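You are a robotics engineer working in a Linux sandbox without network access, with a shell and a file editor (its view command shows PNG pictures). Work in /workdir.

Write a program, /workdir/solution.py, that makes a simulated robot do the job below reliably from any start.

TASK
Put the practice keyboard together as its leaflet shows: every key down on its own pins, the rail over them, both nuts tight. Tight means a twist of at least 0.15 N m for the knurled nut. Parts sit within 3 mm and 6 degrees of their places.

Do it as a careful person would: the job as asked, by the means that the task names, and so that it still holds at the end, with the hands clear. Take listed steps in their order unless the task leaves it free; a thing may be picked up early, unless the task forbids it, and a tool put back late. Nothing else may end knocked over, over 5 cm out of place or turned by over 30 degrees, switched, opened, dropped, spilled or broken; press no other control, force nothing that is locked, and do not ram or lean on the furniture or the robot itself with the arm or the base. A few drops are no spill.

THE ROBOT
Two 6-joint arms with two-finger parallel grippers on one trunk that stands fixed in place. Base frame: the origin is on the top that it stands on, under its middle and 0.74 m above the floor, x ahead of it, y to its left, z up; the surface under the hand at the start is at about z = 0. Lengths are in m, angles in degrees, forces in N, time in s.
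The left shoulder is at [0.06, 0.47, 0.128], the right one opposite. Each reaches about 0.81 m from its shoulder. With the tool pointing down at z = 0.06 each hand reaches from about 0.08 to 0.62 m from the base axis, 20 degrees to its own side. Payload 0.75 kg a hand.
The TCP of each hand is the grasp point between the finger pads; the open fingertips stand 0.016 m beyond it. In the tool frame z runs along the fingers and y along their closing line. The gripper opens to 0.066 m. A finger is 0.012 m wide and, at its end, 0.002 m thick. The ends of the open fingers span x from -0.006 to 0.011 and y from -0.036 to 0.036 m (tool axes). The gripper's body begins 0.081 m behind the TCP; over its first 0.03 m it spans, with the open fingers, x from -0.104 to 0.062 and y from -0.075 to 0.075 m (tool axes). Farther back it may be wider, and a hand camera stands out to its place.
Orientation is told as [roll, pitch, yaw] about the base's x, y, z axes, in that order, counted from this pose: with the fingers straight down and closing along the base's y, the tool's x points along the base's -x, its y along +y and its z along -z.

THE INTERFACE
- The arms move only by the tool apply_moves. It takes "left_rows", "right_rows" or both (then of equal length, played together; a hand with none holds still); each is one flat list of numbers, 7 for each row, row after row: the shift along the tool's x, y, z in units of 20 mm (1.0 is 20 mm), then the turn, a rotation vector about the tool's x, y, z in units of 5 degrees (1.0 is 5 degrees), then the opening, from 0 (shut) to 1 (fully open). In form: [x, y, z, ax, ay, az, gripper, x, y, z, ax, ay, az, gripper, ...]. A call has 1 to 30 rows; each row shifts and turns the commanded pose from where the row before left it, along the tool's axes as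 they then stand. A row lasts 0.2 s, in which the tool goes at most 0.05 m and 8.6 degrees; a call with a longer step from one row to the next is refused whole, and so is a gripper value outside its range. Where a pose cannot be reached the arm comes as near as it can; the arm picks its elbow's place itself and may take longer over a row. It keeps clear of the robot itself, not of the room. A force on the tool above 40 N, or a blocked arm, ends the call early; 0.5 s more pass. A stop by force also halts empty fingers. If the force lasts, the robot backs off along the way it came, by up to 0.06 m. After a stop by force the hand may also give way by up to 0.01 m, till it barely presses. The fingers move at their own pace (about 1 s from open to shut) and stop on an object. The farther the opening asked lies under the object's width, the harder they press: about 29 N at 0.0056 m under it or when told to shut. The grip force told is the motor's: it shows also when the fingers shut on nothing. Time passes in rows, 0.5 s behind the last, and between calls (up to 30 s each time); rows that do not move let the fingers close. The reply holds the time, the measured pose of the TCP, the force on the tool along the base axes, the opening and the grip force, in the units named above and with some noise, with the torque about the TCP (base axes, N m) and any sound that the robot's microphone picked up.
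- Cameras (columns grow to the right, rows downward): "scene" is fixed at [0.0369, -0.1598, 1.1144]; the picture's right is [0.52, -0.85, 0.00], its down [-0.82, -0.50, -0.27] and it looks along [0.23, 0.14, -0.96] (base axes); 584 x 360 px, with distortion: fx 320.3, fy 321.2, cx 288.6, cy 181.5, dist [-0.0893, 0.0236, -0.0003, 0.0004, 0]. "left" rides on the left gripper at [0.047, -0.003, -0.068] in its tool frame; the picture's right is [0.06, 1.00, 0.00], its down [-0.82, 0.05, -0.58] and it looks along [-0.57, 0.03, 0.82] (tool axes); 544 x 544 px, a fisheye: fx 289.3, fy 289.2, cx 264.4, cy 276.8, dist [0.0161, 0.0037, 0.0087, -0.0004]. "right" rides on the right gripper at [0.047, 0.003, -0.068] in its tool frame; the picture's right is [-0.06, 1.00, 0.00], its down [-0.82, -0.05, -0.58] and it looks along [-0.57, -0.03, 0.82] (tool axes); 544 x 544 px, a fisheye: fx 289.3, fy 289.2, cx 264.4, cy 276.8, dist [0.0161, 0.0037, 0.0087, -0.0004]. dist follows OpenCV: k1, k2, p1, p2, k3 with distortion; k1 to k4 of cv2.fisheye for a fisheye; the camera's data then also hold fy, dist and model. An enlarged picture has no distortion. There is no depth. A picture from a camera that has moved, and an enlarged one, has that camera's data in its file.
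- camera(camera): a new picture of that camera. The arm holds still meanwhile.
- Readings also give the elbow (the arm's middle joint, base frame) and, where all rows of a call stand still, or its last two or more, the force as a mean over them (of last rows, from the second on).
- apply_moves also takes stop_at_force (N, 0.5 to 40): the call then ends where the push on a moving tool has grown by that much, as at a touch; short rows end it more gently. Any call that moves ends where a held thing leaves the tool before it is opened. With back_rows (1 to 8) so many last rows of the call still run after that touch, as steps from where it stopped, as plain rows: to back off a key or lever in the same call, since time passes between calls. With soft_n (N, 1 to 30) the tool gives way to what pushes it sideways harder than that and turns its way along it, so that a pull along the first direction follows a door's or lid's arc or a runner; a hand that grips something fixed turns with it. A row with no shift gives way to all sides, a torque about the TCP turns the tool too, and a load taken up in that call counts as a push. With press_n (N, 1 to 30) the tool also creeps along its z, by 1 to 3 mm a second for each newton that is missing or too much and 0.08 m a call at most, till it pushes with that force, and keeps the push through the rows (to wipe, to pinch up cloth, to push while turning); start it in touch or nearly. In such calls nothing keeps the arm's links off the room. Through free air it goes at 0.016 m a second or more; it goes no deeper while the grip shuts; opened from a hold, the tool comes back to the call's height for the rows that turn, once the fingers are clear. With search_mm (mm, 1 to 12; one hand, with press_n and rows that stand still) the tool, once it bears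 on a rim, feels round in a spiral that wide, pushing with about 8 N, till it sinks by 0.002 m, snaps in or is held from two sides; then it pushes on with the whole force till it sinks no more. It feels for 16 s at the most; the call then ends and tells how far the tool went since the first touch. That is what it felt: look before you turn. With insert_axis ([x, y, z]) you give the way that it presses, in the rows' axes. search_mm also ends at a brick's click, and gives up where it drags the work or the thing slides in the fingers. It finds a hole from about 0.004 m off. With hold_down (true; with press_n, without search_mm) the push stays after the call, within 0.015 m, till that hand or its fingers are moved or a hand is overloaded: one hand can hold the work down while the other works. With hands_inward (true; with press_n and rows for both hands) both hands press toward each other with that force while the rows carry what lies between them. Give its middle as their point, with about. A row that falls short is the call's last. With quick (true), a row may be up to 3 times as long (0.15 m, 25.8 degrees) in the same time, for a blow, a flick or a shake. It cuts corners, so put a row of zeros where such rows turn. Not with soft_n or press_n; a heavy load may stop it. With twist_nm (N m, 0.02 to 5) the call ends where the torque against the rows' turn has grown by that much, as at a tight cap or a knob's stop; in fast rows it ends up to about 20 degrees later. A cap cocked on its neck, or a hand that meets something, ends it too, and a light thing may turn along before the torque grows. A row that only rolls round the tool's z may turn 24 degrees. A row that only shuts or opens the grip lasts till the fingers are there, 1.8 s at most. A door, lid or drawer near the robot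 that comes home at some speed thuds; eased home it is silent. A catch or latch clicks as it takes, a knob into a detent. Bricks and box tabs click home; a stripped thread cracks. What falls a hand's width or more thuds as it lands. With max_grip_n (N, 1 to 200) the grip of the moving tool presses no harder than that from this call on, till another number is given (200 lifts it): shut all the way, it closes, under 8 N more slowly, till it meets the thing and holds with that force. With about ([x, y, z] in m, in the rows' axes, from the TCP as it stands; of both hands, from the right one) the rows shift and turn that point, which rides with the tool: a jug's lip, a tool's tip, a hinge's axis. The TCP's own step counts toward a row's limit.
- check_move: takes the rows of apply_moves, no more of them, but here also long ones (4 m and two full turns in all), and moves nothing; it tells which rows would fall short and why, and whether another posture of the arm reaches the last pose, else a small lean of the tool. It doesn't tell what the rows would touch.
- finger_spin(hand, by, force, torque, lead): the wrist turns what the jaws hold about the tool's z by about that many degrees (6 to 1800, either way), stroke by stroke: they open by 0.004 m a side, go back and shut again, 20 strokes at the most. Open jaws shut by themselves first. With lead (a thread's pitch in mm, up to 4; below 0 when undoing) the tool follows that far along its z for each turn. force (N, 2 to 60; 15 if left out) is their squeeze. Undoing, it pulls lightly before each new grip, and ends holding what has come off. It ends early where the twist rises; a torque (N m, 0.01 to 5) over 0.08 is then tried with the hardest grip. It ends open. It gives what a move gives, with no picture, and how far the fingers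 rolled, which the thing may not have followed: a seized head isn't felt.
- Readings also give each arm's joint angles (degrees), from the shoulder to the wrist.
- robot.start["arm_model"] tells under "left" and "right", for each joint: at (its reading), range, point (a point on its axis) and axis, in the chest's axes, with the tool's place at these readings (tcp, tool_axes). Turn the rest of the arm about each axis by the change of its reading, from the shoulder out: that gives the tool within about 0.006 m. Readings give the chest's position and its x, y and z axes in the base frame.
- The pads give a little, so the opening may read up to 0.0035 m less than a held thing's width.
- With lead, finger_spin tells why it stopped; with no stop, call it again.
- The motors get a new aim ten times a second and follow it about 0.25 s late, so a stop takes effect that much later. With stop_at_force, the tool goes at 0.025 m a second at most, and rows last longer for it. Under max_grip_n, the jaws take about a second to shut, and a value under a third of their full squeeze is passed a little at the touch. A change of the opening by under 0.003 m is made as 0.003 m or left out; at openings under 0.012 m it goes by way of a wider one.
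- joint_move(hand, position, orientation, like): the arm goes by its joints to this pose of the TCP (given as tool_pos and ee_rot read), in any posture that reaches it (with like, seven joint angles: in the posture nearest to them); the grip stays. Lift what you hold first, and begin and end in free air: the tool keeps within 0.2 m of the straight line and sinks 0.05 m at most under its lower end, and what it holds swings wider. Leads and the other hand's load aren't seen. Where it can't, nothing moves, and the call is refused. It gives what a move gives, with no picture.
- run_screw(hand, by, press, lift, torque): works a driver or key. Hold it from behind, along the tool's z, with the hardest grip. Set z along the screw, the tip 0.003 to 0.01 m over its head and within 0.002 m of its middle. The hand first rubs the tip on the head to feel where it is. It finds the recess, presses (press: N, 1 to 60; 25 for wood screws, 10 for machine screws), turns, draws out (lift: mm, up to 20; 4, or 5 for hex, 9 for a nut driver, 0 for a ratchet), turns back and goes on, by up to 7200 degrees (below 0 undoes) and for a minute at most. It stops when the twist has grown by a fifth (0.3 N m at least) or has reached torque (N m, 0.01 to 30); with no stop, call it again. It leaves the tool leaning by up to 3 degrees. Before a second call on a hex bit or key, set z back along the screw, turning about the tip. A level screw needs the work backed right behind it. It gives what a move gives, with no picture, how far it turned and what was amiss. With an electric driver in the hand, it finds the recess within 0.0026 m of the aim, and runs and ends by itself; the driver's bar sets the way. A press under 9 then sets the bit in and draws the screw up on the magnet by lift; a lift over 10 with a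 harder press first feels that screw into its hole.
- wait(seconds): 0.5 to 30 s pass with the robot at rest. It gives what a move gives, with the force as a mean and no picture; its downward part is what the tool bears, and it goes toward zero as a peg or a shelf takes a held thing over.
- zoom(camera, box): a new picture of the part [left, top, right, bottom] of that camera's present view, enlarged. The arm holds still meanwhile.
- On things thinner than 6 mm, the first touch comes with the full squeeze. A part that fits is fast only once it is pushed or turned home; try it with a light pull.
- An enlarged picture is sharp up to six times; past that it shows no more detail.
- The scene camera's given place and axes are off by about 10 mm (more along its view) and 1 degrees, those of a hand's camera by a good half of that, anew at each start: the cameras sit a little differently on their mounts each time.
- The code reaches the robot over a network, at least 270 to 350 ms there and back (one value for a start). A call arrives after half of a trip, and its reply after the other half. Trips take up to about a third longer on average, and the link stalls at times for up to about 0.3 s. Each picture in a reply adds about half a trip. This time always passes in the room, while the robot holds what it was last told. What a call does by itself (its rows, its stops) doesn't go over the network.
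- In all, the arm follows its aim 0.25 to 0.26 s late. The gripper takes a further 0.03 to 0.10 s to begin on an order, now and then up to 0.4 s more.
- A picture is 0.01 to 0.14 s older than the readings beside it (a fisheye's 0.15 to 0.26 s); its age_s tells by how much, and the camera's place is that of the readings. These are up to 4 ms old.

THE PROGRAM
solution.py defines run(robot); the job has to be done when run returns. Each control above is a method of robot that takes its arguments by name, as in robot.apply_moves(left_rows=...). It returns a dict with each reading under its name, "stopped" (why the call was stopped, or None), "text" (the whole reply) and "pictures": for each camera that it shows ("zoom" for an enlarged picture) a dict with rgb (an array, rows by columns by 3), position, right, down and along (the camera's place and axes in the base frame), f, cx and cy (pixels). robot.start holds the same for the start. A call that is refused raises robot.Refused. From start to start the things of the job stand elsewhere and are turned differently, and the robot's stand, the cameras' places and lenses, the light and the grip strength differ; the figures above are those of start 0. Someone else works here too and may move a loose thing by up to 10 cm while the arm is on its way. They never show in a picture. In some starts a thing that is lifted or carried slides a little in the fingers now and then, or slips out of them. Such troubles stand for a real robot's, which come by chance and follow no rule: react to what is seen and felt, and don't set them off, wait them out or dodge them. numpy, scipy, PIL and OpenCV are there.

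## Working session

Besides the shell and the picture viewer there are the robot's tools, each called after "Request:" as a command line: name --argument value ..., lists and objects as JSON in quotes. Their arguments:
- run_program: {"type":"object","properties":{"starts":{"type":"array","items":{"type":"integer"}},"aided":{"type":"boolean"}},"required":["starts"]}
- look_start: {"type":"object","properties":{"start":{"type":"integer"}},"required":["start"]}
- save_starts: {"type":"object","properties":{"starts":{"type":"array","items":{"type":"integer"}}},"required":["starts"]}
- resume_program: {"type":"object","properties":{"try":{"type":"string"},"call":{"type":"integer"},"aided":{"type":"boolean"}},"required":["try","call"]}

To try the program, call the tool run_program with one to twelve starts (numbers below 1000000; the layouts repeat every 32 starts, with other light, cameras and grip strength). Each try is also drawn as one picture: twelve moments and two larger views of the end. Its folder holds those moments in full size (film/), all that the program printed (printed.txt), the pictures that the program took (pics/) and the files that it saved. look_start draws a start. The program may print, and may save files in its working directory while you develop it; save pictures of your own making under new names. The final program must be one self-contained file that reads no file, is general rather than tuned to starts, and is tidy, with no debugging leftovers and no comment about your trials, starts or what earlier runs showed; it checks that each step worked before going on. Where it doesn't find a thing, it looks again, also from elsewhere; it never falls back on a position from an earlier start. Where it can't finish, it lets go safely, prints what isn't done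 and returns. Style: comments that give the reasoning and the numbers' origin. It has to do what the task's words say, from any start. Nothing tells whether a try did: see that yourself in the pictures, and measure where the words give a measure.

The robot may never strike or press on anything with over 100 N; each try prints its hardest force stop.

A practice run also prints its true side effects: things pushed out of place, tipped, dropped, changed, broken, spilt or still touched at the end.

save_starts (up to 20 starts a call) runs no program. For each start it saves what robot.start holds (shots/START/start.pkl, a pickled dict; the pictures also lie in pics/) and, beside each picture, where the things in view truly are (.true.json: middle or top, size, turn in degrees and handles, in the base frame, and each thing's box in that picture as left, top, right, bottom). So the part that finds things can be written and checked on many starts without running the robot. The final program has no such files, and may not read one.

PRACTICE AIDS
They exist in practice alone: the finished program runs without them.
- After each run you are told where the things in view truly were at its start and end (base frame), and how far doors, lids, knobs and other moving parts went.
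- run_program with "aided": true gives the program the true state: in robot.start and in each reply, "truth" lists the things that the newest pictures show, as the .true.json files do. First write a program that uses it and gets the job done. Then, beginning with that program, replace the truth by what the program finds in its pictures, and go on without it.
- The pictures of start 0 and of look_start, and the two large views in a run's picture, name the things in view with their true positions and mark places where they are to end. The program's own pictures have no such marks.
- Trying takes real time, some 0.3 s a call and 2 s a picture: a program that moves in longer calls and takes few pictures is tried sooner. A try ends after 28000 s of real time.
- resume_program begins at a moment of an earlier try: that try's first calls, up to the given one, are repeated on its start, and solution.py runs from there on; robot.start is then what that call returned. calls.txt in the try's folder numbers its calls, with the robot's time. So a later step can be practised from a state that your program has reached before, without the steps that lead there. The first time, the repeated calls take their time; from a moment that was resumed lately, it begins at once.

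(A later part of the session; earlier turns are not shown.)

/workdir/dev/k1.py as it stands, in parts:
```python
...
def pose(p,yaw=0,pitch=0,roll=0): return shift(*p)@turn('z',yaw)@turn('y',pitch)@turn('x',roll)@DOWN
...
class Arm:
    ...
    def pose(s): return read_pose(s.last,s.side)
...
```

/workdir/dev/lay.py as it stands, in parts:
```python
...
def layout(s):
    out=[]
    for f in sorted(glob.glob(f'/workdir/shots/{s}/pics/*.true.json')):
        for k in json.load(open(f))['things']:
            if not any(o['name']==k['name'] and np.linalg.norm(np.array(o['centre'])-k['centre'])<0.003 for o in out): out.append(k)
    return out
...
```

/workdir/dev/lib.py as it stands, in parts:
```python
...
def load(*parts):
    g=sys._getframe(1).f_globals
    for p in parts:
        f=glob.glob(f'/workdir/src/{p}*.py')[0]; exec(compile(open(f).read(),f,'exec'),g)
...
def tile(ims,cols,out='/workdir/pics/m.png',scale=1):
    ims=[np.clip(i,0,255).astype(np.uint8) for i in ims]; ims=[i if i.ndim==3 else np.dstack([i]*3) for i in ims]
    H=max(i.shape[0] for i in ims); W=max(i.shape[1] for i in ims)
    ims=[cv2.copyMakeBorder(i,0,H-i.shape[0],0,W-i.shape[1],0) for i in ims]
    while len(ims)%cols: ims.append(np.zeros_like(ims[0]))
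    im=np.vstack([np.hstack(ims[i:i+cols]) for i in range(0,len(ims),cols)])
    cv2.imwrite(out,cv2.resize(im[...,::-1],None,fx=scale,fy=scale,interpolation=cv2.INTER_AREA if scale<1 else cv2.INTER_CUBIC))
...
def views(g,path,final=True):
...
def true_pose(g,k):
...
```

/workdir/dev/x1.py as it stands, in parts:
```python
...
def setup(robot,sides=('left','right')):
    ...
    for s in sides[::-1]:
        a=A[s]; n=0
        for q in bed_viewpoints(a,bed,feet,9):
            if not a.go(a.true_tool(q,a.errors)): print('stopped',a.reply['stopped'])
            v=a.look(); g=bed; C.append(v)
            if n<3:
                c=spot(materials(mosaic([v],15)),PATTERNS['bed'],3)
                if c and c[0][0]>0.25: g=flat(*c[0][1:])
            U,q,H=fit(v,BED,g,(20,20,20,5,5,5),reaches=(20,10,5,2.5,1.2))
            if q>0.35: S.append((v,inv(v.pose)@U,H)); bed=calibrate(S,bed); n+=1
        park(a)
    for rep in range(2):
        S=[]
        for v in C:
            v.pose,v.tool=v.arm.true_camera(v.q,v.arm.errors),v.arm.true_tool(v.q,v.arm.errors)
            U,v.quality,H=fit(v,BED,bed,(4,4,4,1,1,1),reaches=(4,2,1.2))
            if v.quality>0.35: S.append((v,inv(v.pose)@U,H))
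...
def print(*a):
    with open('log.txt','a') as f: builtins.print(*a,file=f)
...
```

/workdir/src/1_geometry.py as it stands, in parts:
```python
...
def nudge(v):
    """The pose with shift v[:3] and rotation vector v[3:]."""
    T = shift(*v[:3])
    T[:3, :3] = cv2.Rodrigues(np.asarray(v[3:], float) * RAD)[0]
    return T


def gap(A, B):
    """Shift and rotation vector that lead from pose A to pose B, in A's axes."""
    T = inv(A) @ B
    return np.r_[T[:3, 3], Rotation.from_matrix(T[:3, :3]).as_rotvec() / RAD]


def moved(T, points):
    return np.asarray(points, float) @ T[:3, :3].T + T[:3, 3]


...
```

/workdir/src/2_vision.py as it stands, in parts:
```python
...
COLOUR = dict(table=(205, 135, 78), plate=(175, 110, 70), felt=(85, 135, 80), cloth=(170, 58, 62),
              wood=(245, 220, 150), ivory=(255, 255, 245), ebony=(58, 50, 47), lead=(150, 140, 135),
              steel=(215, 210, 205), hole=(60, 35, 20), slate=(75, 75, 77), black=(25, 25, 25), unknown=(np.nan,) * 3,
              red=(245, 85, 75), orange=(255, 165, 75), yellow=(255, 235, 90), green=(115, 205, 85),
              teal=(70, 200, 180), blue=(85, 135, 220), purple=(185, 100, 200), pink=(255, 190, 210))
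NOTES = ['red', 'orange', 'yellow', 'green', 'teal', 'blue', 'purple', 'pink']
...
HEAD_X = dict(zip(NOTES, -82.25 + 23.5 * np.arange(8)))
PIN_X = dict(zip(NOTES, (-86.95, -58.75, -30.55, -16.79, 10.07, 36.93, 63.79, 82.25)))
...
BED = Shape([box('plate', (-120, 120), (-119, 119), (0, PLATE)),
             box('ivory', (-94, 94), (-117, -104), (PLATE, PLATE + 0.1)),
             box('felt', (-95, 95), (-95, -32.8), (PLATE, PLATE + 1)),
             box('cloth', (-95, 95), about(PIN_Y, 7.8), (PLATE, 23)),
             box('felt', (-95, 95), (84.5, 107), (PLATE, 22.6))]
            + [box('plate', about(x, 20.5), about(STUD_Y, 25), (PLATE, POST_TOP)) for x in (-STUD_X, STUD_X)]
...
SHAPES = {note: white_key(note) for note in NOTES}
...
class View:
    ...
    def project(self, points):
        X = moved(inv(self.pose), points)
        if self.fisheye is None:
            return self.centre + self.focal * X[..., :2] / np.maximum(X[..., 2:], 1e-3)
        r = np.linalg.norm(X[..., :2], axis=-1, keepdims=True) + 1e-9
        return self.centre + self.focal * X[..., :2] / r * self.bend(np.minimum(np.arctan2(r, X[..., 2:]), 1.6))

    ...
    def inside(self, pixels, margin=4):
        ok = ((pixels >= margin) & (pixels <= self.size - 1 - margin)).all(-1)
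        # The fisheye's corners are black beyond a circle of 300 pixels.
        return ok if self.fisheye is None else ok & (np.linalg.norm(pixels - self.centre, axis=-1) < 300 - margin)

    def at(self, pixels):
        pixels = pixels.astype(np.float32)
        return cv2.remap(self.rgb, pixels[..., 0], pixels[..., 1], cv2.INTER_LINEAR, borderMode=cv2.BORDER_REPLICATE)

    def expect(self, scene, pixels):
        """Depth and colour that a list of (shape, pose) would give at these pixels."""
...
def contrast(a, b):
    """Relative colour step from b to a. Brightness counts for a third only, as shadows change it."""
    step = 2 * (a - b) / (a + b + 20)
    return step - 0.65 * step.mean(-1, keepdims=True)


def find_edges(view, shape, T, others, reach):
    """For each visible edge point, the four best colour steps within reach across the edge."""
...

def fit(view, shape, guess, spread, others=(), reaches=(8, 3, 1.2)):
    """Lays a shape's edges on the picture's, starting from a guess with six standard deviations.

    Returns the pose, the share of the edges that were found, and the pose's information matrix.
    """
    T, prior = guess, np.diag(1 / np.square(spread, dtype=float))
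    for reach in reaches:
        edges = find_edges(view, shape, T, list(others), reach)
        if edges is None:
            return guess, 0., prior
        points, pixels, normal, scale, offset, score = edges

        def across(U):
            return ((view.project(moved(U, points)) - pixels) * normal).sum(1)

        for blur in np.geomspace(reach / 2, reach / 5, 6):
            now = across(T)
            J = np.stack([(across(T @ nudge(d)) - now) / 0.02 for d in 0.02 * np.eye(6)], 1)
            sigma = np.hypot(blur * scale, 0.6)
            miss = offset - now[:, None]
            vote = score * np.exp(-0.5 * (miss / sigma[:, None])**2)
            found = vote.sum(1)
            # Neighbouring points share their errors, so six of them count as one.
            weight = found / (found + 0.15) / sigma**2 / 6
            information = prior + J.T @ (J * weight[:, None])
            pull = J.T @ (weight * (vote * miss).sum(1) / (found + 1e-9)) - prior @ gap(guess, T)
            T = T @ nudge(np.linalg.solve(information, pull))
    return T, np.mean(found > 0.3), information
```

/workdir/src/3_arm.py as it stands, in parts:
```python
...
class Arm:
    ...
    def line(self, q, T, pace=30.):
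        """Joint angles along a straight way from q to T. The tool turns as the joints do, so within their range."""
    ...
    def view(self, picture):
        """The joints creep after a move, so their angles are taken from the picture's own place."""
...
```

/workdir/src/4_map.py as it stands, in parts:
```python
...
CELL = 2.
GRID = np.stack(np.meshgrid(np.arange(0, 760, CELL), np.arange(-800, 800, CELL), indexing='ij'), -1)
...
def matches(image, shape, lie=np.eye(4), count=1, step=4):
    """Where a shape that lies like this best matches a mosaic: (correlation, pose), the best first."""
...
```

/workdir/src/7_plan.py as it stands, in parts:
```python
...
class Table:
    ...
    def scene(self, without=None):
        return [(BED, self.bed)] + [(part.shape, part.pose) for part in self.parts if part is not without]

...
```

```bash
cd /workdir && python3 - <<'E'
s=open('src/2_vision.py').read()
s=s[:s.index('def fit(view')]+'''def fit(views, shape, guess, spread, others=(), reaches=(8, 3, 1.2)):
    """Lays a shape's edges on those in some pictures, starting from a guess with six standard deviations.

    Returns the pose, the share of the edges that were found, and the pose's information matrix.
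    """
    T, prior = guess, np.diag(1 / np.square(spread, dtype=float))
    for reach in reaches:
        edges = [(view, found) for view in views if (found := find_edges(view, shape, T, list(others), reach))]
        if not edges:
            return guess, 0., prior
        pixels, normal, scale, offset, score = (np.concatenate(a) for a in zip(*(found[1:] for _, found in edges)))

        def across(U):
            seen = np.concatenate([view.project(moved(U, found[0])) for view, found in edges])
            return ((seen - pixels) * normal).sum(1)

        for blur in np.geomspace(reach / 2, reach / 5, 6):
            now = across(T)
            J = np.stack([(across(T @ nudge(d)) - now) / 0.02 for d in 0.02 * np.eye(6)], 1)
            sigma = np.hypot(blur * scale, 0.6)
            miss = offset - now[:, None]
            vote = score * np.exp(-0.5 * (miss / sigma[:, None])**2)
            support = vote.sum(1)
            # Neighbouring points share their errors, so six of them count as one.
            weight = support / (support + 0.15) / sigma**2 / 6
            information = prior + J.T @ (J * weight[:, None])
            pull = J.T @ (weight * (vote * miss).sum(1) / (support + 1e-9)) - prior @ gap(guess, T)
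            T = T @ nudge(np.linalg.solve(information, pull))
    return T, np.mean(support > 0.3), information
'''
open('src/2_vision.py','w').write(s)
s=open('src/4_map.py').read()
s+='''

def erase(image, scene):
    """Paints known things out of a mosaic, so that they can't be taken for others."""
    for shape, T in scene:
        (x0, y0, z0), (x1, y1, z1) = shape.bounds + [[-4], [4]]
        corners = moved(T, [(x, y, z) for x in (x0, x1) for y in (y0, y1) for z in (z0, z1)])
        cells = np.rint((corners[:, :2] - GRID[0, 0]) / CELL).astype(np.int32)
        cv2.fillConvexPoly(image, cv2.convexHull(cells[:, ::-1].copy()), (1.001,) * 3)


def best_views(views, shape, T, count):
    """The views that show the most of a shape, and from the closest."""
    def worth(view):
        points = moved(T, shape.points[::10])
        pixels = view.project(points)
        seen = view.inside(pixels) & np.isinf(view.expect([], pixels)[0])
        return np.sum(seen / np.linalg.norm(points - view.pose[:3, 3], axis=1)**2)

    return sorted(views, key=worth, reverse=True)[:count]


def dot_likeness(view, note, T):
    """Cosine between a note's colour and that of a key's dot, both as steps from the white beside it."""
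    angles = np.arange(16) * np.pi / 8
    ring = np.c_[np.cos(angles), np.sin(angles), 0 * angles]
    # The letter takes up the dot's inner 5 mm.
    dot, white = (np.median(view.at(view.project(moved(T, r * ring + (HEAD_X[note] - PIN_X[note], y, 18)))[None])[0], 0)
                  for r, y in ((6.3, -94.6), (5, -74)))
    seen, wanted = contrast(dot, white), contrast(np.array(COLOUR[note]), np.array(COLOUR['ivory']))
    return seen @ wanted / (np.linalg.norm(seen) + 0.02) / np.linalg.norm(wanted)
'''
open('src/4_map.py','w').write(s)
E
sed -i 's/fit(view, /fit([view], /g' src/8_job.py; sed -i 's/fit(v,BED/fit([v],BED/g' dev/x1.py
cat > dev/d6.py <<'E'
import sys; sys.path.insert(0,'dev')
from lib import *
from lay import layout
load(1,2,3,4,5,6,7)
D=pickle.load(open('dev/mos.pkl','rb'))
for r,m in list(D.items())[int(sys.argv[1])::2]:
    s=int(r.split('start')[1]); L=[true_pose(globals(),k) for k in layout(s%32)]
    A,V=views(globals(),'runs/'+r); V=V[:12]; t0=time.time(); o=r+' '
    bed=matches(m,BED)[0][1]; scene=[(BED,bed)]; erase(m,scene)
    for fam,kinds,n,step in (('white',NOTES,8,4),('sharp',['sharp'],5,4),('rail',['rail'],1,4),('nut',['nut'],2,360)):
        sh=SHAPES[kinds[len(kinds)>1]]; R=[]
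        for c,T in matches(m,sh,count=n+6,step=step):
            W=best_views(V,sh,T,2); T,q,_=fit(W,sh,T,(6,8,1.5,.5,.5,3),scene,(10,5,2.5,1.2))
            row=[(T,q,0)]
            if fam=='white':
                row=[]
                for k in kinds:
                    U,q,_=fit(W[:1],SHAPES[k],T,(3,3,1.5,.5,.5,1.5),scene,(6,2.5,1.2)); row.append((U,q,np.mean([dot_likeness(w,k,U) for w in W[:1]])))
            R.append((c,row))
        slots=range(8) if fam=='white' else [0]*n
        G=np.array([[row[j][1]+row[j][2] for j in slots] for c,row in R]); I,J=linear_sum_assignment(-G)
        res=[]
        for i,j in zip(I,J):
            U,q,d=R[i][1][slots[j]]; k=kinds[slots[j]]; scene.append((SHAPES[k],U))
            e=min((np.hypot(*(T[:2,3]-U[:2,3])) for nn,T in L if nn==k),default=0); res.append((q,d,e,k,*U[:2,3]))
        erase(m,scene); rest=[G[i].max() for i in range(len(R)) if i not in I]
        o+=f"| {fam} q>={min(x[0] for x in res):.2f} "+(f"d>={min(x[1] for x in res):.2f} margin {min(G[i,j]-np.delete(G[i],j).max() for i,j in zip(I,J)):.2f} " if fam=='white' else '')+f"rest {max(rest,default=0):.2f} "+' '.join('!%s@%d,%d'%x[3:] for x in res if x[2]>15)
    print(o,'%.0fs'%(time.time()-t0),flush=True)
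E
export OMP_NUM_THREADS=1; python3 dev/d6.py 0 > /tmp/a & python3 dev/d6.py 1 >/tmp/b; wait; cat /tmp/a /tmp/b
```

```text
014_start0 | white q>=0.63 d>=0.84 margin 0.17 rest 1.43 | sharp q>=0.66 rest 0.29 | rail q>=0.96 rest 0.26 | nut q>=0.67 rest 0.41 !nut@462,-249 32s
014_start5 | white q>=0.49 d>=0.44 margin -0.38 rest 1.45 !teal@301,-241 !blue@325,-391| sharp q>=0.38 rest 0.31 !sharp@167,290| rail q>=0.52 rest 0.33 | nut q>=0.75 rest 0.46 !nut@444,-435 31s
014_start7 | white q>=0.54 d>=0.89 margin 0.23 rest 1.35 | sharp q>=0.56 rest 0.29 | rail q>=0.93 rest 0.32 | nut q>=0.63 rest 0.42 !nut@546,-380 28s
015_start1 | white q>=0.77 d>=0.92 margin 0.26 rest 1.36 | sharp q>=0.53 rest 0.22 | rail q>=0.57 rest 0.26 | nut q>=0.82 rest 0.41 !nut@586,-267 28s
015_start12 | white q>=0.67 d>=0.89 margin 0.30 rest 1.41 | sharp q>=0.56 rest 0.30 | rail q>=0.50 rest 0.39 | nut q>=0.71 rest 0.56 !nut@474,-362 28s
015_start14 | white q>=0.76 d>=0.87 margin 0.26 rest 1.01 | sharp q>=0.58 rest 0.31 | rail q>=0.80 rest 0.26 | nut q>=0.74 rest 0.42 !nut@466,-243 26s
015_start18 | white q>=0.65 d>=0.88 margin 0.19 rest 1.09 | sharp q>=0.55 rest 0.30 | rail q>=0.85 rest 0.35 | nut q>=0.58 rest 0.52 !nut@469,-361 30s
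015_start28 | white q>=0.81 d>=0.92 margin 0.25 rest 1.16 | sharp q>=0.43 rest 0.21 | rail q>=0.41 rest 0.29 | nut q>=0.58 rest 0.38 !nut@420,-305 31s
015_start4 | white q>=0.69 d>=0.80 margin 0.27 rest 1.36 | sharp q>=0.59 rest 0.30 | rail q>=0.96 rest 0.29 | nut q>=0.62 rest 0.33 !nut@541,-344 31s
014_start12 | white q>=0.68 d>=0.89 margin 0.24 rest 1.44 | sharp q>=0.54 rest 0.23 | rail q>=0.66 rest 0.40 | nut q>=0.68 rest 0.53 !nut@475,-362 32s
014_start6 | white q>=0.34 d>=0.36 margin -0.42 rest 1.34 !orange@328,41 !teal@212,39| sharp q>=0.68 rest 0.37 | rail q>=0.82 rest 0.26 | nut q>=0.69 rest 0.44 !nut@481,-373 30s
014_start9 | white q>=0.69 d>=0.82 margin 0.27 rest 1.35 | sharp q>=0.58 rest 0.19 | rail q>=0.92 rest 0.26 | nut q>=0.67 rest 0.43 !nut@599,-378 27s
015_start11 | white q>=0.65 d>=0.84 margin 0.09 rest 1.38 | sharp q>=0.54 rest 0.27 | rail q>=0.92 rest 0.29 | nut q>=0.63 rest 0.60 !nut@512,-471 !nut@233,794 28s
015_start13 | white q>=0.65 d>=0.79 margin 0.29 rest 1.23 | sharp q>=0.57 rest 0.31 | rail q>=0.46 rest 0.23 | nut q>=0.56 rest 0.25 !nut@481,-131 29s
015_start16 | white q>=0.61 d>=0.86 margin 0.19 rest 1.33 | sharp q>=0.49 rest 0.33 | rail q>=0.73 rest 0.31 | nut q>=0.70 rest 0.63 !nut@473,-382 !nut@237,795 26s
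015_start2 | white q>=0.72 d>=0.87 margin 0.23 rest 1.34 | sharp q>=0.30 rest 0.30 !sharp@384,-695| rail q>=0.68 rest 0.28 | nut q>=0.54 rest 0.50 !nut@242,792 30s
015_start3 | white q>=0.70 d>=0.90 margin 0.25 rest 1.16 | sharp q>=0.58 rest 0.35 | rail q>=0.87 rest 0.32 | nut q>=0.73 rest 0.54 !nut@469,-282 32s
015_start8 | white q>=0.89 d>=0.91 margin 0.33 rest 1.30 | sharp q>=0.70 rest 0.19 | rail q>=0.87 rest 0.25 | nut q>=0.83 rest 0.31 !nut@499,-301 29s
```

```bash
cd /workdir && cat > dev/d7.py <<'E'
import sys; sys.path.insert(0,'dev')
from lib import *
from lay import layout
load(1,2,3,4,5,6,7)
D=pickle.load(open('dev/mos.pkl','rb')); ims=[]
for r in ('014_start5','014_start6','015_start2'):
    m=D[r].copy(); im=cv2.resize((m*[150,100,58]).clip(0,255).astype(np.uint8),None,fx=2,fy=2,interpolation=cv2.INTER_CUBIC)
    bed=matches(m,BED)[0][1]; erase(m,[(BED,bed)])
    for i,(c,T) in enumerate(matches(m,SHAPES['orange'],count=14)):
        p=[tuple(map(int,(moved(T,[0,y,0])[:2]-GRID[0,0])[::-1])) for y in (-111,99)]
        cv2.line(im,*p,(0,0,255) if i<8 else (255,0,0),1); cv2.circle(im,p[0],4,(0,0,255)); print('%.2f'%c,end=' ')
    print(); ims.append(im[::-1,::-1][100:720])
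tile(ims,1)
E
python3 dev/d7.py
```

```text
0.85 0.85 0.83 0.78 0.74 0.74 0.70 0.67 0.66 0.65 0.64 0.62 0.62 0.61 
0.87 0.85 0.85 0.77 0.77 0.76 0.73 0.70 0.66 0.63 0.62 0.59 0.57 0.55 
0.89 0.85 0.79 0.76 0.74 0.74 0.74 0.70 0.68 0.66 0.64 0.62 0.61 0.56 
```

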